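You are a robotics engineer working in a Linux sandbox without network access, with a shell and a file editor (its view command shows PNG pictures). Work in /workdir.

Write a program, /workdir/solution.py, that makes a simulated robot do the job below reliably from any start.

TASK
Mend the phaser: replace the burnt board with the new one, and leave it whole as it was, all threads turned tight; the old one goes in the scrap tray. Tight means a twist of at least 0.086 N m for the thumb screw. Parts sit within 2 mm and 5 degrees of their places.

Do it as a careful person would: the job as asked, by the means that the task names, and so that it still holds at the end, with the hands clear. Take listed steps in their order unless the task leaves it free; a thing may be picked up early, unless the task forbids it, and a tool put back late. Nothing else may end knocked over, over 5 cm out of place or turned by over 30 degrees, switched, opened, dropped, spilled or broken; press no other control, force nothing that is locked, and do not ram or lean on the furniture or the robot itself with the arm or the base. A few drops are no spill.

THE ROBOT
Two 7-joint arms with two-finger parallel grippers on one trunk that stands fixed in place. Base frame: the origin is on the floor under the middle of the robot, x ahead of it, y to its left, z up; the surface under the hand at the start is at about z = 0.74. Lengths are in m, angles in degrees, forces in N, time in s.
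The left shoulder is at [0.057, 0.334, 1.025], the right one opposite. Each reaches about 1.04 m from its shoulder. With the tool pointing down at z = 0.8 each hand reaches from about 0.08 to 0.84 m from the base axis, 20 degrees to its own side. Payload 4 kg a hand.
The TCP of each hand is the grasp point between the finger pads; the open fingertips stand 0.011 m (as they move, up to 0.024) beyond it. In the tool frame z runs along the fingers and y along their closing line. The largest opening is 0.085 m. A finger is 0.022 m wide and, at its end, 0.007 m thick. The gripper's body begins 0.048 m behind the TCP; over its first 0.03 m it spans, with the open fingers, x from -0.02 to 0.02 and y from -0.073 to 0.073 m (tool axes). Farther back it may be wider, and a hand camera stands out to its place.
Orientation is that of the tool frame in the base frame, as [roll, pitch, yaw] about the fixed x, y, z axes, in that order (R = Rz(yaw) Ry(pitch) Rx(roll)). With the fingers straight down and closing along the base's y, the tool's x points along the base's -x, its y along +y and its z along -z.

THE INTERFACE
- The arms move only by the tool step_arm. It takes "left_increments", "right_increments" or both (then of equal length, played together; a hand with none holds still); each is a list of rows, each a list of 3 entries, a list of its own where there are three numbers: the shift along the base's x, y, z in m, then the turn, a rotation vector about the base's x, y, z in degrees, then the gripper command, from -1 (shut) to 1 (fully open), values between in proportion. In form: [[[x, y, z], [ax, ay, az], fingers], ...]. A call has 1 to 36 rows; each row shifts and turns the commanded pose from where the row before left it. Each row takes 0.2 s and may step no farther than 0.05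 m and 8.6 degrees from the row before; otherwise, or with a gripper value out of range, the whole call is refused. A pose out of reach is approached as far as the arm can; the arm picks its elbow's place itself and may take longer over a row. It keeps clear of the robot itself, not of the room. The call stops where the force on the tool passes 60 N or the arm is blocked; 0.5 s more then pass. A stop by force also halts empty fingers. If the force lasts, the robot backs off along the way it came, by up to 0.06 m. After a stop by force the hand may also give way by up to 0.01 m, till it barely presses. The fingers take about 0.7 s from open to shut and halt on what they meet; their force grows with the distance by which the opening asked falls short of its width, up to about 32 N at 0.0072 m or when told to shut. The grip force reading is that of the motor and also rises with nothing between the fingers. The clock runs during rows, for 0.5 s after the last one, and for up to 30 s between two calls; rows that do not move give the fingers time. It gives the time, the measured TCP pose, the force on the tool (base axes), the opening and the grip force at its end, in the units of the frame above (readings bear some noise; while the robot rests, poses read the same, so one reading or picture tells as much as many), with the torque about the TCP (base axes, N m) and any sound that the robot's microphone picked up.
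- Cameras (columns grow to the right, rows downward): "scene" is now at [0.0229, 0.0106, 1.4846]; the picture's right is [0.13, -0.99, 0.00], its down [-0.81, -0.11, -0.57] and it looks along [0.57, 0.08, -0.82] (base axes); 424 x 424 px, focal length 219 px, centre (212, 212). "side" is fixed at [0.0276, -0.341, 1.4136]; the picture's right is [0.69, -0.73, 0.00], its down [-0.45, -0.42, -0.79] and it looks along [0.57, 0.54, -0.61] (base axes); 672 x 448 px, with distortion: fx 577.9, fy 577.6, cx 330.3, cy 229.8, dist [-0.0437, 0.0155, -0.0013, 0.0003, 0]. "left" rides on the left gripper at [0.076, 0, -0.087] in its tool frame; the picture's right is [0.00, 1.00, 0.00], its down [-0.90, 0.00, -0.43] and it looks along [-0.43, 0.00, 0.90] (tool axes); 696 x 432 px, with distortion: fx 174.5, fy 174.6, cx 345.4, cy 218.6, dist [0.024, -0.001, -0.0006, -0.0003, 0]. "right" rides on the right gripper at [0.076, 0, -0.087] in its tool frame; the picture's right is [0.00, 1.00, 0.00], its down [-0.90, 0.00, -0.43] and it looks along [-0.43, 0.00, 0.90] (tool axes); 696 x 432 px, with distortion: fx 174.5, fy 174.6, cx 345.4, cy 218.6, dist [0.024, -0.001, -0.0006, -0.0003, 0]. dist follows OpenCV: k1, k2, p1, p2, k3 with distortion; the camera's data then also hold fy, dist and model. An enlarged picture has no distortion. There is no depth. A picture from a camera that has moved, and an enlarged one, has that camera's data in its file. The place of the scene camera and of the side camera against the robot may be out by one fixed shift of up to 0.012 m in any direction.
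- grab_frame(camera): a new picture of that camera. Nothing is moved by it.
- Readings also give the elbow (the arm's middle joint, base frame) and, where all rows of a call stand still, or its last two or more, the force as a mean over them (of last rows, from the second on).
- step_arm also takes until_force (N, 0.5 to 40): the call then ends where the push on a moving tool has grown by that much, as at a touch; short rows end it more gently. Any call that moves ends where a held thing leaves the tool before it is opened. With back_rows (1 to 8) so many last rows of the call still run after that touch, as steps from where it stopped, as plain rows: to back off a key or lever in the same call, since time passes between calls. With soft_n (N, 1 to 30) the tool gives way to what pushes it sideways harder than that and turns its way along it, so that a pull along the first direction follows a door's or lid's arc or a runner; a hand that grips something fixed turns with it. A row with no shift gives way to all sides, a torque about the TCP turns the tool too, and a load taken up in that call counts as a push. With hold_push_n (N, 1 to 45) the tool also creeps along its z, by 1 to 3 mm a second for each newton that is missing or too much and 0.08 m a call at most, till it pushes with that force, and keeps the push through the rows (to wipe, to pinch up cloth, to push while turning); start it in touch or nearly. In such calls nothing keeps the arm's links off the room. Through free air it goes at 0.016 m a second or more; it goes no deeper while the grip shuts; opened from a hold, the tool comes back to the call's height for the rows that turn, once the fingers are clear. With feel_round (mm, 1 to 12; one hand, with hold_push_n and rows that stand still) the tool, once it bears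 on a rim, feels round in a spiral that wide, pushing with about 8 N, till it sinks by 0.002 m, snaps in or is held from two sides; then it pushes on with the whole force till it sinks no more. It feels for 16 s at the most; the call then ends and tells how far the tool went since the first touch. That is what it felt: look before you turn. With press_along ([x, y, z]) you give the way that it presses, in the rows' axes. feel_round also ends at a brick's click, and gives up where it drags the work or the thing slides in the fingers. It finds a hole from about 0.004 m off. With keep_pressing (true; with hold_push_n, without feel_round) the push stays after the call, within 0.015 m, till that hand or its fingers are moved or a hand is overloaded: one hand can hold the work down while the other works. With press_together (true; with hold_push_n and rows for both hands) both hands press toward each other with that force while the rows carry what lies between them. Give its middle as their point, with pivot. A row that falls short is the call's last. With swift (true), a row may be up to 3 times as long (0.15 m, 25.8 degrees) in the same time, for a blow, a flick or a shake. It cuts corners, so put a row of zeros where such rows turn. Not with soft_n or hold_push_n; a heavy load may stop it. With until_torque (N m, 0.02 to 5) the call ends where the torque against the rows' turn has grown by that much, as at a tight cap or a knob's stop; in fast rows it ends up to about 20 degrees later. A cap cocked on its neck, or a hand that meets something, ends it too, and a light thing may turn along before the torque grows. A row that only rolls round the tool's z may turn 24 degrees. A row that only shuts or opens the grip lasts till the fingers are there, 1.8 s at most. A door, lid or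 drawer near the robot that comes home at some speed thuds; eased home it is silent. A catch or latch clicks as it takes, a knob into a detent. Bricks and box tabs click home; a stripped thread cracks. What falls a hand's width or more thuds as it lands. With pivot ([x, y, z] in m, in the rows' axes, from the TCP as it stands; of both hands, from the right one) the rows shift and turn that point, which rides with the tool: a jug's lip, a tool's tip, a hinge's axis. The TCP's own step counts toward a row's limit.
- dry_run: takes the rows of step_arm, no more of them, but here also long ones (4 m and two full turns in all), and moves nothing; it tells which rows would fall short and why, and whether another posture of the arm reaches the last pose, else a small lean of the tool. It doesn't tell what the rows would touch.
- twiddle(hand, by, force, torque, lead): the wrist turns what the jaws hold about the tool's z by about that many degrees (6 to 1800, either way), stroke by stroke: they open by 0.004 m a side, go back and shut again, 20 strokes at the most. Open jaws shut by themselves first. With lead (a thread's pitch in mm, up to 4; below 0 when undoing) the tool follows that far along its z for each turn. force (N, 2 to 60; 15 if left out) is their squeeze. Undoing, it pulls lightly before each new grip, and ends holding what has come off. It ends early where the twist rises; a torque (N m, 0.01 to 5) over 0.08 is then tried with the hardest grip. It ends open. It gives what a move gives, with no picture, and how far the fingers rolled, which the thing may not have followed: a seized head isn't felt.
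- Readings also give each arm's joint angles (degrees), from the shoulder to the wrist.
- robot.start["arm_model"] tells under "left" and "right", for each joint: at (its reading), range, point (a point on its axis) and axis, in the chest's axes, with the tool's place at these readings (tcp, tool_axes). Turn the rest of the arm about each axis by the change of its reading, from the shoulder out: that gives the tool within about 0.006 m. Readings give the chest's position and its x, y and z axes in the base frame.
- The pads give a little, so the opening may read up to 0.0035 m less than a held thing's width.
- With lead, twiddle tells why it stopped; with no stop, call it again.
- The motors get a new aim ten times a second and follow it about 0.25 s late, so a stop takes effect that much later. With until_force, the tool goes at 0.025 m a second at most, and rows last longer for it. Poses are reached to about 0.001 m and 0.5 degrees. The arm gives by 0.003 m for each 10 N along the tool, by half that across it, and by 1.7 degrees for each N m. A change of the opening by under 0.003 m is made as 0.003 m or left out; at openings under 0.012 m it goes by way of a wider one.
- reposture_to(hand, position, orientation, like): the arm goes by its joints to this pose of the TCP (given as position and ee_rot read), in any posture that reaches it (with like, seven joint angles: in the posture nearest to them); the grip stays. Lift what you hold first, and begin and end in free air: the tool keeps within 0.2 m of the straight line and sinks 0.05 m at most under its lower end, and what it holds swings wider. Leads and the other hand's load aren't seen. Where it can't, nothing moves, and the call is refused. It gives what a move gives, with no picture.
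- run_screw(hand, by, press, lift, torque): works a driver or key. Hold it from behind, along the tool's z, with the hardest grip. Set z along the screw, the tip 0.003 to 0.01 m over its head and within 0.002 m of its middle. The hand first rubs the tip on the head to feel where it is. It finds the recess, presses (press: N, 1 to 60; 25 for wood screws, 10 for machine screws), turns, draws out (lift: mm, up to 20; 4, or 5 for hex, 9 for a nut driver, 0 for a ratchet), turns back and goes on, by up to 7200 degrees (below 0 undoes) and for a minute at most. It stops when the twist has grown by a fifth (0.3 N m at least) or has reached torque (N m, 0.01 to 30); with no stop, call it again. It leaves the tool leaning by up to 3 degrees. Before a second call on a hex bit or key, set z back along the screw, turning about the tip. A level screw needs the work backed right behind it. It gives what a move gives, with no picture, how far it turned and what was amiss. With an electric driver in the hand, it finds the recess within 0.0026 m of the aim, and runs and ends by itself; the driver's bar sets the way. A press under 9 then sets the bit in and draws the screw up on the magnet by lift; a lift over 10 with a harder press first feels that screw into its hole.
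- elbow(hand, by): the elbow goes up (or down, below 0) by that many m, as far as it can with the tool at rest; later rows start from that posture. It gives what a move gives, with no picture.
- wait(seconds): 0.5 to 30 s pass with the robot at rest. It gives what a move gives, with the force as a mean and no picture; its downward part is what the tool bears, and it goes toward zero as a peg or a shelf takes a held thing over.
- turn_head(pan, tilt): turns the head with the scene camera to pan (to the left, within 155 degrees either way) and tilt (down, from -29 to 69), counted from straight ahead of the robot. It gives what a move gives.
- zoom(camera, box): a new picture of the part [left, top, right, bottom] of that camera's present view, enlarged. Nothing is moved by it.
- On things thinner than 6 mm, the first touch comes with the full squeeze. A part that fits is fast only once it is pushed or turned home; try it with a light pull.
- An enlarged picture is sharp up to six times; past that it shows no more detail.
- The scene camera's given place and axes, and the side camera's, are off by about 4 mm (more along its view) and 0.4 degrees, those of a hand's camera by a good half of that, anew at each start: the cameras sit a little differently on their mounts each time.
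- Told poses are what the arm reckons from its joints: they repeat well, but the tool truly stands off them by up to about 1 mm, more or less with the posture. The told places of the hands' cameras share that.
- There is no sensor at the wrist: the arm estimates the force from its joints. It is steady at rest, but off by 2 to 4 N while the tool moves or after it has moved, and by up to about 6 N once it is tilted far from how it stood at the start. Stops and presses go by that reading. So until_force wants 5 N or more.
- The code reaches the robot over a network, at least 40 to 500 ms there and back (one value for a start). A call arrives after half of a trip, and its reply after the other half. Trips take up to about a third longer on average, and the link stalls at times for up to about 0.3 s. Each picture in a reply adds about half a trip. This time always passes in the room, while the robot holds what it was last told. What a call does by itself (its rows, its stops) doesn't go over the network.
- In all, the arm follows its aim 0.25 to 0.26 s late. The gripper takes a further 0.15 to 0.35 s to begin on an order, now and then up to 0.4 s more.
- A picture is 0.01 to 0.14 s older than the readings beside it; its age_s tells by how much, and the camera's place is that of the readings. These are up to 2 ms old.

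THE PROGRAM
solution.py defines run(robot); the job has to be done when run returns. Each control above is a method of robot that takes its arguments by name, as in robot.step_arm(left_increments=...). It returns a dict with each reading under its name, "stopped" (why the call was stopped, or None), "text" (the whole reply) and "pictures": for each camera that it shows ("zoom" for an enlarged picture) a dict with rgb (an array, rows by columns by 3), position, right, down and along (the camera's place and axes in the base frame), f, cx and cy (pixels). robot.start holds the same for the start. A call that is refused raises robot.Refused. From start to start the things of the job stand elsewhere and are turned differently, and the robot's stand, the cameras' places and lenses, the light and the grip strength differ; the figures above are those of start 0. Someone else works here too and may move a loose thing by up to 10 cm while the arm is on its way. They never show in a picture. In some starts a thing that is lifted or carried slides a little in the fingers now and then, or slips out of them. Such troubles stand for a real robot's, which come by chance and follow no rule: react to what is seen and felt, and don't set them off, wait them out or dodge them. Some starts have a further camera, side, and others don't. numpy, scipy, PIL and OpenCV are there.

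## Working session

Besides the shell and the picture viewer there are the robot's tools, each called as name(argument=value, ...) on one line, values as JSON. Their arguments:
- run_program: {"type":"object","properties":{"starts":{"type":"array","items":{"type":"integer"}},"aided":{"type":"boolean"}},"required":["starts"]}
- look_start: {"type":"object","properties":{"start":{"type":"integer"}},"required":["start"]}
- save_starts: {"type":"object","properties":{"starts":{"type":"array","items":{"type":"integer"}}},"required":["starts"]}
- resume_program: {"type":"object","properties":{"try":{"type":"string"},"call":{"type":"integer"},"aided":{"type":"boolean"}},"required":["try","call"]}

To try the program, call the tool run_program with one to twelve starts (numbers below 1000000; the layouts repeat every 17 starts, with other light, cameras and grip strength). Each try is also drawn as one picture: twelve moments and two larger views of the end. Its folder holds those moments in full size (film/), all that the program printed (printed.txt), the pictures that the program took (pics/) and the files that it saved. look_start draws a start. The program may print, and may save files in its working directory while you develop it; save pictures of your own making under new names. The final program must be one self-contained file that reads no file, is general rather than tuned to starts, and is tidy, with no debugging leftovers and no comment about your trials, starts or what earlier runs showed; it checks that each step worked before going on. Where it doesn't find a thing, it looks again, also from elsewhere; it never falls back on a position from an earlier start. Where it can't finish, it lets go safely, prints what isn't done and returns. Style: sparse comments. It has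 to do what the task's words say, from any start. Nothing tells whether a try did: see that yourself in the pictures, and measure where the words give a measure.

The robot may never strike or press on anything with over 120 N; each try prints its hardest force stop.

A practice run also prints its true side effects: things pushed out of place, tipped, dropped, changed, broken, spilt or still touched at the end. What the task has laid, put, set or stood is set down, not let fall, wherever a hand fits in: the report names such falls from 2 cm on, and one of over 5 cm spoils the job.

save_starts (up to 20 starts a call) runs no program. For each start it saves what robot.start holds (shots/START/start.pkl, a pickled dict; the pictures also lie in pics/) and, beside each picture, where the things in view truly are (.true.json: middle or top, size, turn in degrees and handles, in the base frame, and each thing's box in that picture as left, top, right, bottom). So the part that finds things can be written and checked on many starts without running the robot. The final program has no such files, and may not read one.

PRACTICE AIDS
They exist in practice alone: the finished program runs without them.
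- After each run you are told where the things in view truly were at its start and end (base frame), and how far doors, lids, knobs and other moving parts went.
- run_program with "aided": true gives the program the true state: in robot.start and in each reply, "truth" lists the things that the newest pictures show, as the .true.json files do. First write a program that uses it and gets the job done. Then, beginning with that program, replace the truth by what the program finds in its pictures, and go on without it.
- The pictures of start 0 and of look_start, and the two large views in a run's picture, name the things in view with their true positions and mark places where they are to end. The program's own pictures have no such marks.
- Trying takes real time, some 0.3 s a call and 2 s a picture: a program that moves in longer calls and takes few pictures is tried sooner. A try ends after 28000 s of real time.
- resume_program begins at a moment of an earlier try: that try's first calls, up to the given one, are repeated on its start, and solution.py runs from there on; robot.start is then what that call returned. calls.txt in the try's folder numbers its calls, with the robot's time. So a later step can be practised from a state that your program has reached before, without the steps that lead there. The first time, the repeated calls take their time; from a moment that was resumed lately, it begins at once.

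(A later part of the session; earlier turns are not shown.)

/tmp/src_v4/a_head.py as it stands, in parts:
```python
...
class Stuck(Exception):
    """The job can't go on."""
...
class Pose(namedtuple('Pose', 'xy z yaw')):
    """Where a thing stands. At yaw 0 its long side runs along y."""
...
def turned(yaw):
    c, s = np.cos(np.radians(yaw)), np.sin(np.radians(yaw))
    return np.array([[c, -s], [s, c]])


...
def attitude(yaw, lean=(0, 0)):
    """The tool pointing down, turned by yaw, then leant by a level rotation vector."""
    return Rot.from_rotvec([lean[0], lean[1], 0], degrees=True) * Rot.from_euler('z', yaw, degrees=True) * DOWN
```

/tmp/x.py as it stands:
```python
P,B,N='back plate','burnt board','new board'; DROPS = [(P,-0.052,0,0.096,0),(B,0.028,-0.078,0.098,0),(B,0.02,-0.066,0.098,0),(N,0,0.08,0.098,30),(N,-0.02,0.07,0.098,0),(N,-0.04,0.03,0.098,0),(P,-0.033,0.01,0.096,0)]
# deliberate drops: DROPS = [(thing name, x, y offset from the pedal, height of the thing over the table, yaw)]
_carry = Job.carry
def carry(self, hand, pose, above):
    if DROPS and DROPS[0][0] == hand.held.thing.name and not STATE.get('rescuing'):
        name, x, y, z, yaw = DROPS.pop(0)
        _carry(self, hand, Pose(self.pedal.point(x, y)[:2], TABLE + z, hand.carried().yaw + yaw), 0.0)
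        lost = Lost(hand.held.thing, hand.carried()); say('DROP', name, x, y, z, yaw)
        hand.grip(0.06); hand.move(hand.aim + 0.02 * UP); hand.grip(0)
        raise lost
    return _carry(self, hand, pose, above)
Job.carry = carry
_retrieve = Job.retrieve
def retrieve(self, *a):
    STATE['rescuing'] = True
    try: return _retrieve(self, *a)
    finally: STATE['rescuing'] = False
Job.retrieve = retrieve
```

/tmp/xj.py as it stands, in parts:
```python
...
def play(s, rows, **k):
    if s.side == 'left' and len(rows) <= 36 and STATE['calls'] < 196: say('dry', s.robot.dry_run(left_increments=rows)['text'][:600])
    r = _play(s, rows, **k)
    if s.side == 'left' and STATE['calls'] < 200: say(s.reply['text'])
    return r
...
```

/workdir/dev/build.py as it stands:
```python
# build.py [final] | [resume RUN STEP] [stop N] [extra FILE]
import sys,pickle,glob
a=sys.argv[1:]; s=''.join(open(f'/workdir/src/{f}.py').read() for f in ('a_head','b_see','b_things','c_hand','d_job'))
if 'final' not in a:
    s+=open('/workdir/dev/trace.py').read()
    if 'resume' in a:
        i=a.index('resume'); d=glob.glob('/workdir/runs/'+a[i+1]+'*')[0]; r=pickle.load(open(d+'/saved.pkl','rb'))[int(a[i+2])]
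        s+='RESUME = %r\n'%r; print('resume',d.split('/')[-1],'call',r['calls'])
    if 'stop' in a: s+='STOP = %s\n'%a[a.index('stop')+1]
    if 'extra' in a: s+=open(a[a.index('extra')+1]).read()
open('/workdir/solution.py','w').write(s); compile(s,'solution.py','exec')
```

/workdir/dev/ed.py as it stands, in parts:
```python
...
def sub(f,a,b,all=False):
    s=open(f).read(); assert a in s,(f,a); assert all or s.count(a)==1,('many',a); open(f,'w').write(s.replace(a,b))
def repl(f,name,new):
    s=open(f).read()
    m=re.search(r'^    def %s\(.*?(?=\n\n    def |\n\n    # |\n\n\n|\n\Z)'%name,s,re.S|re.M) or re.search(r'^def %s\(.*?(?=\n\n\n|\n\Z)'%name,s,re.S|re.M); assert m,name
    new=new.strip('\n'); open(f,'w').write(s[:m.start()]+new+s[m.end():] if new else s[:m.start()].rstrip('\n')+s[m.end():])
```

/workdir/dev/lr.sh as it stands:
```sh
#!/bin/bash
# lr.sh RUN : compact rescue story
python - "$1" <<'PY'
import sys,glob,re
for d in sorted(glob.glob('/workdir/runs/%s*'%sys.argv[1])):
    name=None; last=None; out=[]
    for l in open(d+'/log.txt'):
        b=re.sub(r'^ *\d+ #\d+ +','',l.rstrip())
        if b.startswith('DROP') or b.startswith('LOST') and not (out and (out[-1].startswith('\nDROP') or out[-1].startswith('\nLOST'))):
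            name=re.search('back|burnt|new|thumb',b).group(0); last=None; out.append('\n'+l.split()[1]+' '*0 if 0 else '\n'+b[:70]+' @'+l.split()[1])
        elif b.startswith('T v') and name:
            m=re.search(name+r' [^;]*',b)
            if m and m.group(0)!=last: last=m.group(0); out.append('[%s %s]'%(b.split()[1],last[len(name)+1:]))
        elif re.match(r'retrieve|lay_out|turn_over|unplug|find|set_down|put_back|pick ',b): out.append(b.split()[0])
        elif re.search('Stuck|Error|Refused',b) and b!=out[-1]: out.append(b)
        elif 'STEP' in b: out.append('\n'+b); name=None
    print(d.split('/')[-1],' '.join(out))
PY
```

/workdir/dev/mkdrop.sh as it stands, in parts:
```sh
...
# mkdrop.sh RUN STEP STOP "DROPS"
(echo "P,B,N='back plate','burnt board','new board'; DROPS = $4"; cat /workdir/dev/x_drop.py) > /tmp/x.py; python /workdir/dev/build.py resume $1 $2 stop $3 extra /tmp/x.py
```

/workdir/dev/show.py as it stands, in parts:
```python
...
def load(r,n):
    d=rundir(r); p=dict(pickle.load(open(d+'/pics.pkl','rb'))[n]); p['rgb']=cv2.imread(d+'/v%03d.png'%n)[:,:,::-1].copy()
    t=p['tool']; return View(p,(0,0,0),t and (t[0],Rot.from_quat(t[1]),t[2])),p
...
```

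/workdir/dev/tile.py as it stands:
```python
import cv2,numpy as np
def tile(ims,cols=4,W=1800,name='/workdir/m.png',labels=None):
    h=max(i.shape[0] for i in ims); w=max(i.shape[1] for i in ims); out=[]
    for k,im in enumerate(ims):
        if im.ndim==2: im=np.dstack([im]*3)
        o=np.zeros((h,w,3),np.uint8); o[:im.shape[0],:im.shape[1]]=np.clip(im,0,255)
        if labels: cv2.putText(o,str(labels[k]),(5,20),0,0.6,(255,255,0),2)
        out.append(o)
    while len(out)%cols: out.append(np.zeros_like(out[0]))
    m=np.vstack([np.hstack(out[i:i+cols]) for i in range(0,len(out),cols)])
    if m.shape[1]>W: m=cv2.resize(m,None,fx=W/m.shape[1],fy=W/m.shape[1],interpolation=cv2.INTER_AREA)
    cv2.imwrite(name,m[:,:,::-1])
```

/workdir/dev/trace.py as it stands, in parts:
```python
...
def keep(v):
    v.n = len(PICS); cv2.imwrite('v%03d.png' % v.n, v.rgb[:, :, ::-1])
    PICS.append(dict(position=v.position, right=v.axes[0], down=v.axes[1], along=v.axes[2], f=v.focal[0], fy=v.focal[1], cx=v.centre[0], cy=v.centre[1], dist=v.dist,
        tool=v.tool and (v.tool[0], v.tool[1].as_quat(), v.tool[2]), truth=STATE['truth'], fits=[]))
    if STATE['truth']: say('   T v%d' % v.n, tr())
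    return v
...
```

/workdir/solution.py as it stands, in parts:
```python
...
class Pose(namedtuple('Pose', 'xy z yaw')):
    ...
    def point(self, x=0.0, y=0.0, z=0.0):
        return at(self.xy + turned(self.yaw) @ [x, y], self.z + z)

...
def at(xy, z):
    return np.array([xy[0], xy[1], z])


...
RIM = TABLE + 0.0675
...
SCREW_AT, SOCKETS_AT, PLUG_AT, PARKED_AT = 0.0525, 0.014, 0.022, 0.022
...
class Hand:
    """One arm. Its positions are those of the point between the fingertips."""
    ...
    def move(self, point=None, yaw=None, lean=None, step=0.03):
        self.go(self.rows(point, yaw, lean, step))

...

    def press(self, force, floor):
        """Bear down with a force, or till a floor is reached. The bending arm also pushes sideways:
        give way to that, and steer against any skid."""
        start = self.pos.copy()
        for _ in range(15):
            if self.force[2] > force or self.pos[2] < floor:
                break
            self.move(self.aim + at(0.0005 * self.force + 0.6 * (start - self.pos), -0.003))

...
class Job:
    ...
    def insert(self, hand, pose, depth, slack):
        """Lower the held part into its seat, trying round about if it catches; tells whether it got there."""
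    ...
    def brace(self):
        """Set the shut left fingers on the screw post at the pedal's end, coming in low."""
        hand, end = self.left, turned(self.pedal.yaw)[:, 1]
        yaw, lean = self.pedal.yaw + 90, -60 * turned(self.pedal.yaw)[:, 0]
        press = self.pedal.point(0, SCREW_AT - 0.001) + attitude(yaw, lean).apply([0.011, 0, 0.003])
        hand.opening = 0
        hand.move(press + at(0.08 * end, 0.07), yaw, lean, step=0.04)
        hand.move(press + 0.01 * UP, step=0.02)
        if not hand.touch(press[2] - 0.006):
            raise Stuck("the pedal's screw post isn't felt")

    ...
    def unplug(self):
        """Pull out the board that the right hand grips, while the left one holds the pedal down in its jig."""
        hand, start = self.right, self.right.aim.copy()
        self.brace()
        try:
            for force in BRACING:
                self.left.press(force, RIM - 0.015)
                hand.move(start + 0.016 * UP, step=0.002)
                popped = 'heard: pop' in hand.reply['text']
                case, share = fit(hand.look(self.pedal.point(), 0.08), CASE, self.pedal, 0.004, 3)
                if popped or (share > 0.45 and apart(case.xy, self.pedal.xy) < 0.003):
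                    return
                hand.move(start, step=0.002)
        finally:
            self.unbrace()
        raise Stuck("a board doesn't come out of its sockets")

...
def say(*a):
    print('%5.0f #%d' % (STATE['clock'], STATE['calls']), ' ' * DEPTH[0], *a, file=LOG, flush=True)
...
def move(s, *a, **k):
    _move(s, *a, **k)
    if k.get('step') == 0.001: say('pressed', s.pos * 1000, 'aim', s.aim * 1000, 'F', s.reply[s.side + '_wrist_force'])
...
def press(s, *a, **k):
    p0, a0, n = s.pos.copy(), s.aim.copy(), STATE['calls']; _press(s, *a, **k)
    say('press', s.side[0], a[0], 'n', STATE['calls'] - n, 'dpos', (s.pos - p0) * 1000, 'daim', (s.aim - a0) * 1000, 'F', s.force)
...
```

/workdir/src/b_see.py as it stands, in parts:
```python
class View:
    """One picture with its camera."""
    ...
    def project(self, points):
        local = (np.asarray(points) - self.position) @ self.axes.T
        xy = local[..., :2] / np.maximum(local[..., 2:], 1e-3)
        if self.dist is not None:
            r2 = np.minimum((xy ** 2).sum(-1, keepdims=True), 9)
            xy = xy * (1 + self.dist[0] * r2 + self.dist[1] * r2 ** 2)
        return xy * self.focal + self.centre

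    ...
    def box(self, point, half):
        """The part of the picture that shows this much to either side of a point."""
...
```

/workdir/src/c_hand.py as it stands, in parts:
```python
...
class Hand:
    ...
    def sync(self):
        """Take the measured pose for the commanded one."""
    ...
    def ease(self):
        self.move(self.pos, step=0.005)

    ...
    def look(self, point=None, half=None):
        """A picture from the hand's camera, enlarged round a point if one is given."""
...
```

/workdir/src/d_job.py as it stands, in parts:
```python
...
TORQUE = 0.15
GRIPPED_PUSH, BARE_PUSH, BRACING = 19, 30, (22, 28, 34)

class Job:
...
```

```bash
cd /workdir; sed -n '/def brace/,/def pull_burnt/p' runs/045_start68/solution.py; sed -n '/def press/,/def ease/p' runs/045_start68/solution.py | head -16; for r in runs/04[5-9]* runs/05[0-3]*; do echo $r $(sed -n '/brace $/,/unbrace/p' $r/log.txt | grep -E "press l|pop" | sed -e 's/^ *[0-9]* #[0-9]* *//' -e 's/\* r.*heard: pop.*/POP/' | tr -s ' ' | cut -c1-100); done
```

```text
    def brace(self):
        """Set the left fingers on the pedal's rim, coming in low from its end."""
        hand, end = self.left, turned(self.pedal.yaw)[:, 1]
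        yaw, lean = self.pedal.yaw + 90, -60 * turned(self.pedal.yaw)[:, 0]
        press = self.pedal.point(0, 0.047) + attitude(yaw, lean).apply([0.011, 0, 0.003])
        hand.opening = 0.049
        hand.move(press + at(0.08 * end, 0.07), yaw, lean, step=0.04)
        hand.move(press + 0.01 * UP, step=0.02)
        if not hand.touch(press[2] - 0.006):
            raise Stuck("the pedal's rim isn't felt")

    def unbrace(self):
        self.left.ease()
        self.left.move(self.left.aim + 0.012 * UP)
        self.left.move(self.left.aim + at(0.08 * turned(self.pedal.yaw)[:, 1], 0.06))
        self.left.move([0.36, 0.36, 1.03], 0, (0, 0), step=0.045)

    def unplug(self):
        """Pull out the board that the right hand grips, while the left one holds the pedal down in its jig."""
        hand, start = self.right, self.right.aim.copy()
        self.brace()
        try:
            for force in BRACING:
                self.left.press(force, RIM - 0.015, give=0)
                hand.move(start + 0.016 * UP, step=0.002)
                popped = 'heard: pop' in hand.reply['text']
                case, share = fit(hand.look(self.pedal.point(), 0.08), CASE, self.pedal, 0.004, 3)
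                if popped or (share > 0.45 and apart(case.xy, self.pedal.xy) < 0.003):
                    return
                hand.move(start, step=0.002)
        finally:
            self.unbrace()
        raise Stuck("a board doesn't come out of its sockets")

    def pull_burnt_board(self, hand):
    def press(self, force, floor, give=0.0005):
        """Bear down with a force, or till a floor is reached. The bending arm also pushes sideways:
        steer against any skid, and give way by so many metres for each newton."""
        start = self.pos.copy()
        for _ in range(15):
            if self.force[2] > force or self.pos[2] < floor:
                break
            self.move(self.aim + at(give * self.force + 0.6 * (start - self.pos), -0.003))

    def ease(self):
def press(s, *a, **k):
    p0, a0, n = s.pos.copy(), s.aim.copy(), STATE['calls']; _press(s, *a, **k)
    say('press', s.side[0], a[0], 'n', STATE['calls'] - n, 'dpos', (s.pos - p0) * 1000, 'daim', (s.aim - a0) * 1000, 'F', s.force)
Hand.press = press
SAVED = {}
def snapshot(job):
runs/045_start62 press l 22 n 4 dpos [ 0.2 -0.1 -0.3] daim [ -0.3 0. -12. ] F [-5.9 -0.4 24.9] POP
runs/045_start63 press l 22 n 7 dpos [ 0.6 -1. -5.5] daim [ -0.6 1.3 -21. ] F [-2.2 1.8 25.6] POP
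runs/045_start64 press l 22 n 5 dpos [ 0.3 0. -0.3] daim [ -0.4 0.1 -15. ] F [-1.4 1.6 23.8] POP
runs/045_start65 press l 22 n 7 dpos [ 0.6 -1.2 -6.2] daim [ -1.5 0.4 -21. ] F [-1.4 1.9 23.4] POP
runs/045_start66 press l 22 n 6 dpos [ 3.1 -0.4 -1.6] daim [ -2.7 0.5 -18. ] F [ 5.7 -1.8 25.8] POP
runs/045_start67 press l 22 n 5 dpos [ 2.6 -1.2 -1.5] daim [ -1.9 0.5 -15. ] F [ 2.8 -2.5 23.4] POP
runs/045_start68 press l 22 n 5 dpos [-1.2 -0.1 -0.5] daim [ 0.6 0.2 -15. ] F [-5.7 4.7 26.1] POP
runs/045_start69 press l 22 n 8 dpos [-2.2 -0.8 -6.4] daim [ 1.6 1.5 -21. ] F [-14.1 5.3 23.1] POP
runs/045_start70 press l 22 n 5 dpos [-1.6 -1.1 -1.2] daim [ -0.1 0.2 -15. ] F [-5.2 5.1 27. ] POP
runs/045_start71 press l 22 n 7 dpos [ 2.4 -1. -1.9] daim [ -4.3 0.7 -21. ] F [ 7.2 -2.2 25.2] POP
runs/045_start72 press l 22 n 7 dpos [ 3. -0.9 -1.6] daim [ -3.2 1.8 -21. ] F [ 2.7 1.1 22.7] POP
runs/045_start73 press l 22 n 4 dpos [-0.1 -0. -0.6] daim [ -0.2 0. -12. ] F [-4.3 3.5 23.3] POP
runs/046_start68
runs/047_start68 press l 22 n 5 dpos [-2. -0.7 -1.1] daim [ 1.3 0.3 -15. ] F [-6.5 4.5 23.9] POP
runs/048_start68 press l 22 n 6 dpos [ 2.4 0.1 -1.6] daim [ -3.2 1.5 -18. ] F [ 3. 0.2 27.2] POP
runs/049_start68 press l 22 n 8 dpos [ 3.8 0.2 -5.9] daim [ -5.6 0.5 -21. ] F [10.6 -1.6 26.5] POP
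runs/050_start68 press l 22 n 9 dpos [ 3.1 -1.2 -6.2] daim [ -4.8 1.4 -21. ] F [10.1 -6.9 23.2]
runs/051_start68
runs/052_start68
runs/053_start68 press l 22 n 5 dpos [-0. 0.1 -0.1] daim [ -1.3 1. -15. ] F [-2. 2.4 24.9] POP
```

```bash
cd /workdir; cat dev/ed.py; for r in runs/04[7-9]* runs/050*; do grep -h "hand.opening = 0.0[45]" $r/solution.py; done; python - <<'EOF'
import sys; sys.path.insert(0,'/workdir/dev')
from ed import *
sub(J,'''"""Set the shut left fingers on the screw post at the pedal's end, coming in low."""''','''"""Set the left fingers on the pedal's rim, coming in low from its end."""''')
sub(J,'''self.pedal.point(0, SCREW_AT - 0.001) + attitude''','''self.pedal.point(0, 0.047) + attitude''')
sub(J,'''        hand.opening = 0
        hand.move(press + at(0.08''','''        hand.opening = 0.05
        hand.move(press + at(0.08''')
sub(J,'''"the pedal's screw post isn't felt"''','''"the pedal's rim isn't felt"''')
sub(J,'''self.left.press(force, RIM - 0.015)''','''self.left.press(force, RIM - 0.015, give=0)''')
sub(H,'''    def press(self, force, floor):
        """Bear down with a force, or till a floor is reached. The bending arm also pushes sideways:
        give way to that, and steer against any skid."""''','''    def press(self, force, floor, give=0.0005):
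        """Bear down with a force, or till a floor is reached. The bending arm also pushes sideways:
        steer against any skid, and give way by so many metres for each newton."""''')
sub(H,'''at(0.0005 * self.force + 0.6''','''at(give * self.force + 0.6''')
EOF
cat dev/mkdrop.sh; cat /tmp/fp.txt
```

```text
import re
A,S,T,H,J=['/workdir/src/%s.py'%f for f in ('a_head','b_see','b_things','c_hand','d_job')]
def sub(f,a,b,all=False):
    s=open(f).read(); assert a in s,(f,a); assert all or s.count(a)==1,('many',a); open(f,'w').write(s.replace(a,b))
def repl(f,name,new):
    s=open(f).read()
    m=re.search(r'^    def %s\(.*?(?=\n\n    def |\n\n    # |\n\n\n|\n\Z)'%name,s,re.S|re.M) or re.search(r'^def %s\(.*?(?=\n\n\n|\n\Z)'%name,s,re.S|re.M); assert m,name
    new=new.strip('\n'); open(f,'w').write(s[:m.start()]+new+s[m.end():] if new else s[:m.start()].rstrip('\n')+s[m.end():])
        hand.opening = 0.049
        hand.opening = 0.049
        hand.opening = 0.049
        hand.opening = 0.049
#!/bin/bash
# mkdrop.sh RUN STEP STOP "DROPS"
(echo "P,B,N='back plate','burnt board','new board'; DROPS = $4"; cat /workdir/dev/x_drop.py) > /tmp/x.py; python /workdir/dev/build.py resume $1 $2 stop $3 extra /tmp/x.py
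```

```bash
cd /workdir; cat dev/x_drop.py; dev/mkdrop.sh 045_start68 3 7 "[(P,-0.052,0,0.096,0),(B,0.028,-0.078,0.098,0),(B,0.02,-0.066,0.098,0),(N,0,0.08,0.098,30),(N,-0.02,0.07,0.098,0),(N,-0.04,0.03,0.098,0),(P,-0.033,0.01,0.096,0)]"; cat >> solution.py <<'EOF'
_go = Hand.go
def go(s, rows):
    _go(s, rows)
    if np.linalg.norm(s.pos - s.aim) > 0.0025 and np.linalg.norm(s.force) < 99: say('MISS', s.side[0], (s.pos - s.aim) * 1000, s.force)
Hand.go = go
EOF
```

```text
# deliberate drops: DROPS = [(thing name, x, y offset from the pedal, height of the thing over the table, yaw)]
_carry = Job.carry
def carry(self, hand, pose, above):
    if DROPS and DROPS[0][0] == hand.held.thing.name and not STATE.get('rescuing'):
        name, x, y, z, yaw = DROPS.pop(0)
        _carry(self, hand, Pose(self.pedal.point(x, y)[:2], TABLE + z, hand.carried().yaw + yaw), 0.0)
        lost = Lost(hand.held.thing, hand.carried()); say('DROP', name, x, y, z, yaw)
        hand.grip(0.06); hand.move(hand.aim + 0.02 * UP); hand.grip(0)
        raise lost
    return _carry(self, hand, pose, above)
Job.carry = carry
_retrieve = Job.retrieve
def retrieve(self, *a):
    STATE['rescuing'] = True
    try: return _retrieve(self, *a)
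    finally: STATE['rescuing'] = False
Job.retrieve = retrieve
resume 045_start68 call 84
```

resume_program(try="045_start68", call=84, aided=true)

```text
start 68: the program ran to its end; ended at 627 s after 164 calls; force stops 0; side effects: none; picture: runs/059_start68/film.png
truly, at the start (base frame, m): back plate middle [0.55, 0.04, 0.813], turned -90.0 degrees; new board middle [0.582, 0.253, 0.752], turned 123.0 degrees; thumb screw middle [0.55, 0.093, 0.813], turned -90.0 degrees; thumb screw middle [0.55, -0.013, 0.813], turned -90.0 degrees; scrap top [0.612, -0.143, 0.744], turned -90.0 degrees; pole piece middle [0.532, -0.246, 0.759], turned -90.0 degrees; pole piece middle [0.568, -0.246, 0.759], turned -90.0 degrees; pole piece middle [0.532, -0.278, 0.759], turned -90.0 degrees; pole piece middle [0.568, -0.278, 0.759], turned -90.0 degrees; pole piece middle [0.532, -0.31, 0.759], turned -90.0 degrees; screw block middle [0.505, -0.13, 0.749], turned -90.0 degrees; pole piece middle [0.568, -0.31, 0.759], turned -90.0 degrees; pole block middle [0.55, -0.294, 0.748], turned -90.0 degrees; pole piece middle [0.532, -0.342, 0.759], turned -90.0 degrees; pole piece middle [0.568, -0.342, 0.759], turned -90.0 degrees; scrap tray middle [0.612, -0.143, 0.751], turned -90.0 degrees
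truly, at the end (base frame, m): back plate middle [0.46, 0.201, 0.748], turned -90.0 degrees; new board middle [0.582, 0.253, 0.752], turned 123.0 degrees; thumb screw middle [0.505, -0.107, 0.759], turned 91.0 degrees; thumb screw middle [0.505, -0.152, 0.759], turned 88.0 degrees; burnt board middle [0.559, 0.054, 0.797], turned -91.0 degrees; scrap top [0.612, -0.143, 0.744], turned -90.0 degrees; pole piece middle [0.532, -0.342, 0.759], turned -90.0 degrees; pole piece middle [0.532, -0.31, 0.759], turned -90.0 degrees; pole piece middle [0.532, -0.278, 0.759], turned -90.0 degrees; bone top nut middle [0.515, 0.451, 0.753], turned 0.0 degrees; pole piece middle [0.532, -0.246, 0.759], turned -90.0 degrees; pole piece middle [0.568, -0.342, 0.759], turned -90.0 degrees; pole piece middle [0.568, -0.31, 0.759], turned -90.0 degrees; bush nut middle [0.495, 0.499, 0.752], turned -39.0 degrees; pole block middle [0.55, -0.294, 0.748], turned -90.0 degrees; pole piece middle [0.568, -0.278, 0.759], turned -90.0 degrees
Stopped: a board doesn't come out of its sockets. Not done: scrapping the burnt board, fitting the new board, putting the plate on.
ran through at 627 s
```

```bash
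cd /workdir; dev/lr.sh 059; cat /tmp/fp.txt
```

```text
059_start68 
=== STEP 3 taking the plate off pick set_down 
DROP back plate -0.052 0 0.096 0 @#105 retrieve [v2 385 44 748 y15 t180] find find find turn_over find pick set_down retrieve [v20 460 201 748 y0 t0] 
=== STEP 4 scrapping the burnt board pick unplug <run_path>.Stuck: a board doesn't come out of its sockets
```

```bash
cd /workdir; sed -n '/STEP 4/,$p' runs/059_start68/log.txt | cut -c1-300; grep MISS runs/059_start68/log.txt | head
```

```text
  551 #200  === STEP 4 scrapping the burnt board
  551 #200  scrap_burnt_board 
  552 #201   pull_burnt_board  R
  552 #201    see_case  R
  554 #203        T v23 back 460 201 748 y0 t0; new 582 253 752 y213 t0; thumb 505 -107 759 y181 t0; thumb 505 -152 759 y178 t0; burnt 550 54 792 y0 t0; phaser 550 40 783 y0 t0; screw 505 -130 749 y0 t0
  554 #203     fit v23 244 <550.5 40.4 807.5 y0.4> q0.80 from <549.8 40.6 807.5 y0.0>
  554 #203    -> v23
  554 #203    fit v23 130 <550.3 54.4 788.5 y0.4> q0.58 from <550.4 54.4 788.5 y0.4>
  554 #203    fit v23 130 <551.3 26.5 788.5 y0.4> q0.30 from <550.6 26.4 788.5 y0.4>
  554 #203    pick  R burnt board <550.4 54.4 788.5 y0.4> 0.3925 [0.0000 -0.0000]
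  560 #206     * r {'until_force': 8} [549.7  55.  791.8] [-180.0, -0.1, -179.7] F [-2.3, -0.8, 2.1] w 0.0276 
  564 #210     settled [ 0.4 -0.7  0.1] lean [ 0. -0.] yaw 0.4 J [20, 62, -44, 61, 41, 71, 120]
  565 #211    -> True
  565 #211    unplug 
  565 #211     brace 
  574 #214      * l {'until_force': 6} [550.2 100.6 804.2] [179.9, -60.1, -89.3] F [-0.3, 0.2, -1.7] w 0.0501 stopped in row 8 (left hand): the force on the tool changed 
  575 #215     MISS l [-0.  -0.   2.9] [-1.   0.3  2.8]
  576 #216     MISS l [ 0.2 -0.1  5.7] [-1.9  0.9  7.7]
  577 #217     MISS l [ 0.3 -0.1  8.6] [-2.2  1.4 12.8]
  578 #218     MISS l [ 0.4 -0.2 11.6] [-2.   2.  18.2]
  580 #219     MISS l [ 4.4 -0.7 13.9] [ 2.2 -0.7 19.8]
  581 #220     MISS l [ 5.7 -1.3 16.3] [ 4.2 -2.5 22. ]
  582 #221     * l {} [553.  100.8 802.7] [-174.1, -61.8, -94.2] F [0.2, 0.2, -2.5] w 0.0471 stopped in row 2 (left hand): the held thing left the tool; the commanded pose is now the measured one
  584 #222     MISS l [11.1 -0.7 14.8] [12.5 -3.6 22.7]
  584 #222     MISS l [11.1 -0.7 14.8] [12.5 -3.6 22.7]
  584 #222     press l 22 n 8 dpos [ 6.5  0.3 -6.3] daim [ -4.6   1.  -21. ] F [12.5 -3.6 22.7]
  588 #224        T v24 back 460 201 748 y0 t0; new 582 253 752 y213 t0; thumb 505 -107 759 y181 t0; thumb 505 -152 759 y178 t0; burnt 549 56 809 y1 t0; phaser 549 42 797 y0 t13; screw 505 -130 749 y0 t0
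  588 #224     fit v24 244 <547.3 43.6 807.5 y2.6> q0.17 from <550.5 40.4 807.5 y0.4>
  590 #225     * r {} [550.7  54.3 799.8] [179.7, 0.0, -179.8] F [-2.3, -2.6, 1.3] w 0.018 stopped in row 8 (left hand): the held thing left the tool; the commanded pose is now the measured one
  591 #226     MISS r [0.5 0.  3.8] [-4.  -4.2  4.7]
  591 #226     MISS r [0.5 0.  3.8] [-4.  -4.2  4.7]
  592 #227     MISS l [11.4 -6.9 14. ] [ 4.  -3.8  3.4]
  593 #228     MISS l [ 11.8 -10.2  17. ] [ 4.8 -8.6  8.7]
  594 #229     MISS l [ 12.3 -13.5  20.1] [  5.6 -13.7  13.9]
  595 #230     MISS l [ 12.6 -16.1  22.9] [  7.8 -19.3  18.5]
  596 #231     MISS l [ 13. -19.  26.] [  8.2 -22.8  23.6]
  597 #232     MISS l [ 13.4 -21.6  29.1] [ 10.4 -27.6  28.1]
  597 #232     press l 28 n 6 dpos [ 0.7 -4.6 -3.6] daim [ -1.6  16.4 -18. ] F [ 10.4 -27.6  28.1]
  600 #234        T v25 back 460 201 748 y0 t0; new 582 253 752 y213 t0; thumb 505 -107 759 y181 t0; thumb 505 -152 759 y178 t0; burnt 549 56 808 y0 t0; phaser 549 41 796 y0 t12; screw 505 -130 749 y0 t0
  600 #234     fit v25 244 <547.4 37.5 807.5 y2.1> q0.17 from <550.5 40.4 807.5 y0.4>
  603 #235     MISS r [0.2 1.  9.3] [-4.  -1.4 11.4]
  604 #236     MISS l [ 14.  -19.   32.2] [  9.6 -23.5  34.1]
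  604 #236     press l 34 n 1 dpos [0.6 2.6 0.1] daim [ 0.  0. -3.] F [  9.6 -23.5  34.1]
  606 #238        T v26 back 460 201 748 y0 t0; new 582 253 752 y213 t0; thumb 505 -107 759 y181 t0; thumb 505 -152 759 y178 t0; burnt 550 56 809 y0 t1; phaser 549 42 798 y0 t14; screw 505 -130 749 y0 t0
  606 #238     fit v26 244 <546.6 44.1 807.5 y-2.2> q0.16 from <550.5 40.4 807.5 y0.4>
  609 #239     MISS r [0.6 1.1 9.8] [-5.4 -1.3 11.4]
  609 #239     unbrace 
  612 #240      MISS l [ 9.4 -4.9  9. ] [-1.7  2.6 -6.2]
  613 #241      * l {} [567.9  95.2 811.5] [-179.7, -59.9, -88.5] F [0.2, 2.7, -17.2] w 0.0501 heard: pop
  613 #241      MISS l [10.3 -3.8  5. ] [  0.2   2.7 -17.2]
  614 #242      MISS l [ 9.5 -5.1 10.9] [-0.7  0.  -4. ]
  619 #243      MISS l [ 8.9 -5.7 10. ] [-0.3  0.4 -1.9]
  619 #243  <run_path>.Stuck: a board doesn't come out of its sockets
  619 #243  withdraw 
  620 #244   * r {'until_force': 6} [551.7  54.7 796.5] [-179.7, 0.6, -179.7] F [0.8, -0.4, 0.5] w 0.018 stopped in row 4 (right hand): the force on the tool changed
  575 #215     MISS l [-0.  -0.   2.9] [-1.   0.3  2.8]
  576 #216     MISS l [ 0.2 -0.1  5.7] [-1.9  0.9  7.7]
  577 #217     MISS l [ 0.3 -0.1  8.6] [-2.2  1.4 12.8]
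  578 #218     MISS l [ 0.4 -0.2 11.6] [-2.   2.  18.2]
  580 #219     MISS l [ 4.4 -0.7 13.9] [ 2.2 -0.7 19.8]
  581 #220     MISS l [ 5.7 -1.3 16.3] [ 4.2 -2.5 22. ]
  584 #222     MISS l [11.1 -0.7 14.8] [12.5 -3.6 22.7]
  584 #222     MISS l [11.1 -0.7 14.8] [12.5 -3.6 22.7]
  591 #226     MISS r [0.5 0.  3.8] [-4.  -4.2  4.7]
  591 #226     MISS r [0.5 0.  3.8] [-4.  -4.2  4.7]
```

```bash
cd /workdir; cat > /tmp/xd.py <<'EOF'
def brace(self):
    hand, end = self.left, turned(self.pedal.yaw)[:, 1]
    hand.opening = 0.085
    yaw, lean = self.pedal.yaw + 90, -60 * turned(self.pedal.yaw)[:, 0]
    press = self.pedal.point(0, 0.047) + attitude(yaw, lean).apply([0.011, 0, 0.003])
    hand.move(press + at(0.08 * end, 0.0), yaw, lean, step=0.04)
    hand.look(self.pedal.point(0, 0.03, -0.02), 0.09)
    for cam in ('scene', 'side'):
        try:
            wide = View(self.robot.grab_frame(camera=cam)['pictures'][cam])
            keep(View(self.robot.zoom(camera=cam, box=wide.box(self.pedal.point(0, 0.03, 0), 0.14))['pictures']['zoom']))
        except Exception as e: say(e)
    raise Stuck('x')
Job.brace = brace
EOF
python dev/build.py resume 045_start68 4 stop 5 extra /tmp/xd.py; cat dev/show.py
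```

```text
resume 045_start68 call 104
# show.py RUN n n n ... : views with their fits
import sys,pickle,glob; sys.path.insert(0,'/workdir/dev')
from tile import *
for f in ('a_head','b_see','b_things'): exec(open(f'/workdir/src/{f}.py').read())
np.set_printoptions(precision=2,suppress=True,linewidth=200)
def rundir(r): return glob.glob('/workdir/runs/'+r)[0] if glob.glob('/workdir/runs/'+r) else glob.glob('/workdir/runs/'+r+'*')[0]
def load(r,n):
    d=rundir(r); p=dict(pickle.load(open(d+'/pics.pkl','rb'))[n]); p['rgb']=cv2.imread(d+'/v%03d.png'%n)[:,:,::-1].copy()
    t=p['tool']; return View(p,(0,0,0),t and (t[0],Rot.from_quat(t[1]),t[2])),p
def draw(v,outline,pose,im=None,col=(0,255,255)):
    im=v.rgb.copy() if im is None else im
    pts,_=placed(outline,pose); ok=v.shows(pts)
    for (u,w),k in zip(v.project(pts)-0.5,ok): cv2.circle(im,(int(u*16),int(w*16)),16,col if k else (255,0,255),-1,cv2.LINE_AA,4)
    return im
def sheet(ims,cols=2,w=640,out='/workdir/m.png'):
    ims=[cv2.resize(i,(w,int(w*i.shape[0]/i.shape[1])),interpolation=cv2.INTER_AREA) for i in ims]; h=max(i.shape[0] for i in ims)
    rows=(len(ims)+cols-1)//cols; S=np.zeros((rows*h,cols*w,3),np.uint8)
    for k,i in enumerate(ims): S[k//cols*h:k//cols*h+i.shape[0],k%cols*w:k%cols*w+w]=i
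    cv2.imwrite(out,S[:,:,::-1])
if __name__=='__main__':
    ims=[]; r=None; cols=2
    for a in sys.argv[1:]:
        if a.startswith('c'): cols=int(a[1:]); continue
        if '_' in a: r=a; continue
        v,p=load(r,int(a)); im=v.rgb.copy()
        for o,g,f,q in p['fits']: draw(v,o,Pose(*f),im)
        cv2.putText(im,'%s v%s'%(r,a),(5,20),0,0.6,(255,255,0),2); ims.append(im)
    sheet(ims,cols,1280//cols)
```

resume_program(try="045_start68", call=104, aided=true)

```text
start 68: the program ran to its end; ended at 362 s after 29 calls; force stops 0; side effects: none; picture: runs/060_start68/film.png
truly, at the start (base frame, m): back plate middle [0.55, 0.04, 0.813], turned -90.0 degrees; new board middle [0.582, 0.253, 0.752], turned 123.0 degrees; thumb screw middle [0.55, 0.093, 0.813], turned -90.0 degrees; thumb screw middle [0.55, -0.013, 0.813], turned -90.0 degrees; scrap top [0.612, -0.143, 0.744], turned -90.0 degrees; pole piece middle [0.532, -0.246, 0.759], turned -90.0 degrees; pole piece middle [0.568, -0.246, 0.759], turned -90.0 degrees; pole piece middle [0.532, -0.278, 0.759], turned -90.0 degrees; pole piece middle [0.568, -0.278, 0.759], turned -90.0 degrees; pole piece middle [0.532, -0.31, 0.759], turned -90.0 degrees; screw block middle [0.505, -0.13, 0.749], turned -90.0 degrees; pole piece middle [0.568, -0.31, 0.759], turned -90.0 degrees; pole block middle [0.55, -0.294, 0.748], turned -90.0 degrees; pole piece middle [0.532, -0.342, 0.759], turned -90.0 degrees; pole piece middle [0.568, -0.342, 0.759], turned -90.0 degrees; scrap tray middle [0.612, -0.143, 0.751], turned -90.0 degrees
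truly, at the end (base frame, m): back plate middle [0.396, 0.043, 0.748], turned -90.0 degrees; new board middle [0.582, 0.253, 0.752], turned 123.0 degrees; thumb screw middle [0.505, -0.107, 0.759], turned 91.0 degrees; thumb screw middle [0.505, -0.152, 0.759], turned 88.0 degrees; burnt board middle [0.55, 0.054, 0.792], turned -90.0 degrees; scrap top [0.612, -0.143, 0.744], turned -90.0 degrees; pole piece middle [0.532, -0.342, 0.759], turned -90.0 degrees; bone top nut middle [0.515, 0.451, 0.753], turned 0.0 degrees; bush nut middle [0.495, 0.499, 0.752], turned -39.0 degrees; pole piece middle [0.532, -0.246, 0.759], turned -90.0 degrees; pole piece middle [0.568, -0.342, 0.759], turned -90.0 degrees; pole block middle [0.55, -0.294, 0.748], turned -90.0 degrees; bush washer middle [0.533, 0.499, 0.757], turned -90.0 degrees; bush nut middle [0.495, 0.541, 0.752], turned -56.0 degrees; fittings board middle [0.515, 0.535, 0.748], turned -90.0 degrees; bush washer middle [0.533, 0.541, 0.757], turned -90.0 degrees
Stopped: x. Not done: scrapping the burnt board.
ran through at 362 s
```

```bash
cd /workdir; ls runs/060_start68/v*; python - <<'EOF'
import cv2,glob,numpy as np
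fs=sorted(glob.glob('/workdir/runs/060_start68/v*.png'))
ims=[cv2.imread(f) for f in fs]
ims=[cv2.resize(i,(int(i.shape[1]*560/i.shape[0]),560)) for i in ims]
cv2.imwrite('/workdir/m.png',np.hstack(ims))
EOF
```

```text
runs/060_start68/v000.png
runs/060_start68/v001.png
runs/060_start68/v002.png
runs/060_start68/v003.png
```

View /workdir/m.png

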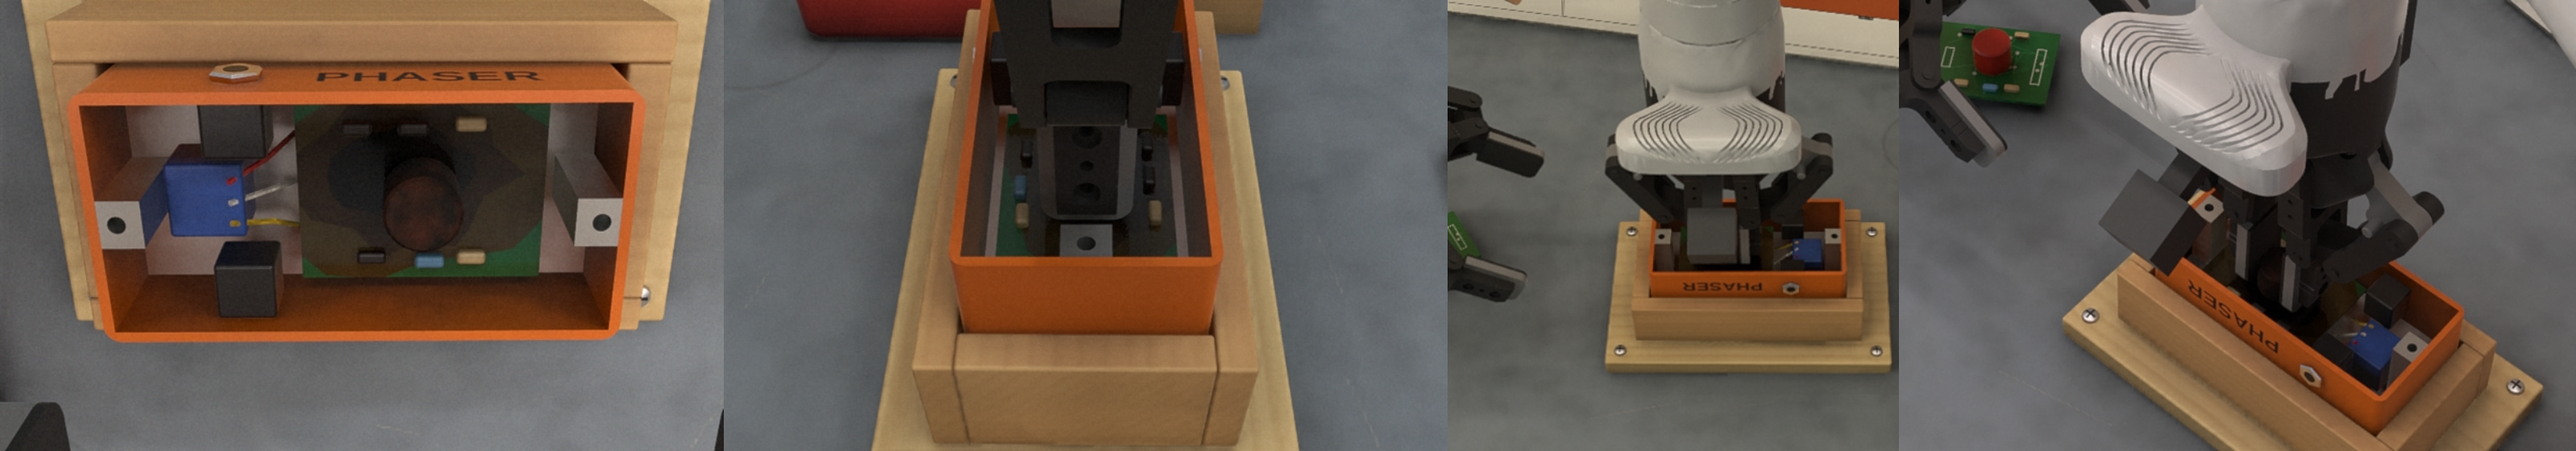

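```bash
cd /workdir; python - <<'EOF'
import sys; sys.path.insert(0,'/workdir/dev')
from show import *
v,p=load('060_start68',1)
ped=Pose(np.array([0.550,0.040]),RIM,0)
h,w=v.rgb.shape[:2]; print(w,h)
for z in (0,-0.02,-0.024,-0.028,-0.032):
    u=v.project(np.array([ped.point(0,0.0595,z)]))[0]; print(z,u*451/h)
from ed import *
repl(J,'brace','''
    def brace(self):
        """Take the pedal's end by its walls with the left hand, coming in low."""
        hand, grip = self.left, self.pedal.point(0, 0.03, -0.009)
        hand.opening = 0.085
        hand.move(self.pedal.point(0, 0.12, 0.06), self.pedal.yaw + 90, -60 * turned(self.pedal.yaw)[:, 0], step=0.04)
        hand.move(grip, step=0.015)
        hand.grip(0)
        return abs(hand.width - 0.058) < 0.004
''')
repl(J,'unbrace','''
    def unbrace(self):
        hand = self.left
        hand.ease()
        hand.grip(0.085)
        hand.sync()
        hand.move(self.pedal.point(0, 0.12, 0.06))
        hand.move([0.36, 0.36, 1.03], 0, (0, 0), step=0.045)
''')
sub(J,'''        self.brace()
        try:
            for force in BRACING:
                self.left.press(force, RIM - 0.015, give=0)
''','''        try:
            if not self.brace():
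                raise Stuck("the pedal can't be held down")
            for force in BRACING:
                self.left.press(force, RIM - 0.013)
''')
sub(J,'(22, 28, 34)','(14, 19, 24)')
sub(H,'''    def press(self, force, floor, give=0.0005):
        """Bear down with a force, or till a floor is reached. The bending arm also pushes sideways:
        steer against any skid, and give way by so many metres for each newton."""''','''    def press(self, force, floor):
        """Bear down with a force, or till a floor is reached. The bending arm also pushes sideways:
        give way to that, and steer against any skid."""''')
sub(H,'''at(give * self.force + 0.6''','''at(0.0005 * self.force + 0.6''')
EOF
cat > /tmp/xm.py <<'EOF'
_go = Hand.go
def go(s, rows):
    if STATE.get('pull') and s.side == 'right' and len(rows) >= 8:
        STATE['pull'] = False; heard = False
        for r in rows:
            s.play([r]); heard |= 'heard: pop' in s.reply['text']
            say('pull', s.pos * 1000, s.force, 'L', s.reply['left_position'], s.reply['left_wrist_force'])
        s.reply['text'] += 'heard: pop' * heard
        return
    _go(s, rows)
    if s.side == 'left': say('go', s.side[0], s.pos * 1000, (s.pos - s.aim) * 1000, s.force, s.width)
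Hand.go = go
_b = Job.brace
def brace(self):
    r = _b(self); STATE['pull'] = True
    say('braced', self.left.pos * 1000, self.left.force, self.left.width, self.left.reply['right_wrist_force'])
    for cam in ('scene', 'side'):
        try:
            wide = View(self.robot.grab_frame(camera=cam)['pictures'][cam])
            keep(View(self.robot.zoom(camera=cam, box=wide.box(self.pedal.point(0, 0.06, 0.05), 0.16))['pictures']['zoom']))
        except Exception as e: say(e)
    return r
Job.brace = brace
EOF
python dev/build.py resume 045_start68 4 stop 5 extra /tmp/xm.py
```

```text
696 434
0 [361.65 268.36]
-0.02 [362.28 327.32]
-0.024 [362.39 337.91]
-0.028 [362.5  348.14]
-0.032 [362.6  358.04]
resume 045_start68 call 104
```

resume_program(try="045_start68", call=104, aided=true)

```text
start 68: the program ran to its end; ended at 393 s after 53 calls; force stops 0; side effects: none; picture: runs/061_start68/film.png
truly, at the start (base frame, m): back plate middle [0.55, 0.04, 0.813], turned -90.0 degrees; new board middle [0.582, 0.253, 0.752], turned 123.0 degrees; thumb screw middle [0.55, 0.093, 0.813], turned -90.0 degrees; thumb screw middle [0.55, -0.013, 0.813], turned -90.0 degrees; scrap top [0.612, -0.143, 0.744], turned -90.0 degrees; pole piece middle [0.532, -0.246, 0.759], turned -90.0 degrees; pole piece middle [0.568, -0.246, 0.759], turned -90.0 degrees; pole piece middle [0.532, -0.278, 0.759], turned -90.0 degrees; pole piece middle [0.568, -0.278, 0.759], turned -90.0 degrees; pole piece middle [0.532, -0.31, 0.759], turned -90.0 degrees; screw block middle [0.505, -0.13, 0.749], turned -90.0 degrees; pole piece middle [0.568, -0.31, 0.759], turned -90.0 degrees; pole block middle [0.55, -0.294, 0.748], turned -90.0 degrees;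 pole piece middle [0.532, -0.342, 0.759], turned -90.0 degrees; pole piece middle [0.568, -0.342, 0.759], turned -90.0 degrees; scrap tray middle [0.612, -0.143, 0.751], turned -90.0 degrees
truly, at the end (base frame, m): back plate middle [0.396, 0.043, 0.748], turned -90.0 degrees; new board middle [0.582, 0.253, 0.752], turned 123.0 degrees; thumb screw middle [0.505, -0.107, 0.759], turned 91.0 degrees; thumb screw middle [0.505, -0.152, 0.759], turned 88.0 degrees; burnt board middle [0.61, -0.143, 0.756], turned -90.0 degrees; scrap top [0.612, -0.143, 0.744], turned -90.0 degrees; pole piece middle [0.532, -0.342, 0.759], turned -90.0 degrees; pole piece middle [0.532, -0.31, 0.759], turned -90.0 degrees; bone top nut middle [0.515, 0.451, 0.753], turned 0.0 degrees; pole piece middle [0.532, -0.278, 0.759], turned -90.0 degrees; bush nut middle [0.495, 0.499, 0.752], turned -39.0 degrees; pole piece middle [0.532, -0.246, 0.759], turned -90.0 degrees; pole piece middle [0.568, -0.342, 0.759], turned -90.0 degrees; pole piece middle [0.568, -0.31, 0.759], turned -90.0 degrees; pole block middle [0.55, -0.294, 0.748], turned -90.0 degrees; pole piece middle [0.568, -0.278, 0.759], turned -90.0 degrees
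ran through at 393 s
```

```bash
cd /workdir; sed -n '/unplug/,/carry_to/p' runs/061_start68/log.txt | cut -c1-200; python dev/show.py c2 061_start68 1 2
```

```text
  343 #119    unplug 
  343 #119     brace 
  347 #120      go l [549.7 159.6 866.6] [ 0.2 -0.6 -0.9] [-1.5  0.7 -2.5] 0.0852
  350 #121      go l [550.   69.7 798.4] [-0.2 -0.5 -0.1] [-1.2 -0.3 -2.5] 0.0852
  352 #122     -> True
  352 #122     braced [550.4  70.  798.6] [-1.4  0.2 -2.1] 0.0579 [0.6, -0.9, 0.4]
  352 #124        T v1 back 396 43 748 y0 t0; new 582 253 752 y213 t0; thumb 505 -107 759 y181 t0; thumb 505 -152 759 y178 t0; burnt 550 54 792 y0 t0; phaser 550 40 783 y0 t0; screw 505 -130 749 y0 t0
  352 #126        T v2 back 396 43 748 y0 t0; new 582 253 752 y213 t0; thumb 505 -107 759 y181 t0; thumb 505 -152 759 y178 t0; burnt 550 54 792 y0 t0; phaser 550 40 783 y0 t0; screw 505 -130 749 y0 t0
  353 #127     go l [550.3  70.  798.6] [ 0.9 -0.3  3.1] [-0.8  0.   3.5] 0.0579
  354 #128     go l [550.3  70.  798.6] [ 1.3 -0.3  6.1] [-1.5  1.3  9.4] 0.0579
  355 #129     go l [550.3  70.  798.6] [ 1.9 -1.1  9.1] [ 0.3 -0.5 13.8] 0.0579
  356 #130     go l [550.2  69.9 798.6] [ 1.7 -0.9 12.1] [-0.2 -0.2 19.1] 0.0579
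  356 #130     press l 14 n 4 dpos [-0.1 -0.1 -0. ] daim [ -1.6   0.6 -12. ] F [-0.2 -0.2 19.1]
  357 #131     pull [549.5  53.7 791.9] [ 2.  0. -4.] L [0.5501, 0.0908, 0.8104] [-0.3, 0.3, 19.1]
  358 #132     pull [549.1  53.9 793.3] [ 0.4 -1.5 -7.5] L [0.5501, 0.0908, 0.8104] [-0.5, 0.1, 19.3]
  360 #133     * r {} [550.   53.8 797.6] [-179.9, 0.2, -179.5] F [-0.8, -3.5, 4.5] w 0.018 heard: pop
  360 #133     pull [550.1  53.8 797.6] [-0.8 -3.5  4.5] L [0.55, 0.0908, 0.8103] [-0.9, 0.5, 19.1]
  360 #134     pull [549.8  53.8 797.6] [ 0.3 -2.8  2.3] L [0.55, 0.0908, 0.8102] [0.0, -0.6, 18.4]
  361 #135     pull [548.5  54.  799. ] [-0.7 -4.6  1.6] L [0.55, 0.0909, 0.8102] [-1.4, 1.3, 19.5]
  363 #136     pull [549.5  54.2 802.7] [-2.1 -2.3  0.5] L [0.55, 0.0908, 0.8101] [0.0, 0.3, 18.5]
  364 #137     pull [549.9  54.2 804.2] [-2.6 -1.2  1.4] L [0.55, 0.0908, 0.81] [-0.5, 0.3, 18.7]
  364 #138     pull [550.5  53.9 806.7] [-2.1 -2.  -0.8] L [0.5499, 0.0908, 0.81] [0.0, -0.4, 18.3]
  365 #139     pull [550.2  54.  808. ] [-0.5 -2.6  0.9] L [0.5499, 0.0908, 0.81] [0.5, -0.2, 18.0]
  365 #140        T v3 back 396 43 748 y0 t0; new 582 253 752 y213 t0; thumb 505 -107 759 y181 t0; thumb 505 -152 759 y178 t0; burnt 550 54 808 y0 t0; phaser 550 40 783 y0 t0; screw 505 -130 749 y0 t0
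  365 #140     fit v3 244 <549.7 40.2 807.5 y0.3> q0.69 from <550.3 40.2 807.5 y0.4>
  365 #140     unbrace 
  367 #141      go l [550.2  69.7 798.8] [-0.  -0.2  0.2] [-1.3 -0.6 -1.8] 0.0579
  370 #143      go l [549.  160.5 867.5] [-0.5  0.4  0. ] [ 0.6 -0.5 -1.9] 0.0852
  375 #144      go l [ 359.8  360.1 1029.9] [-0.2  0.2 -0.1] [-0.3 -0.2 -1.3] 0.0852
  375 #144   carry_to  R scrap tray 0 0.0085 0.04
```

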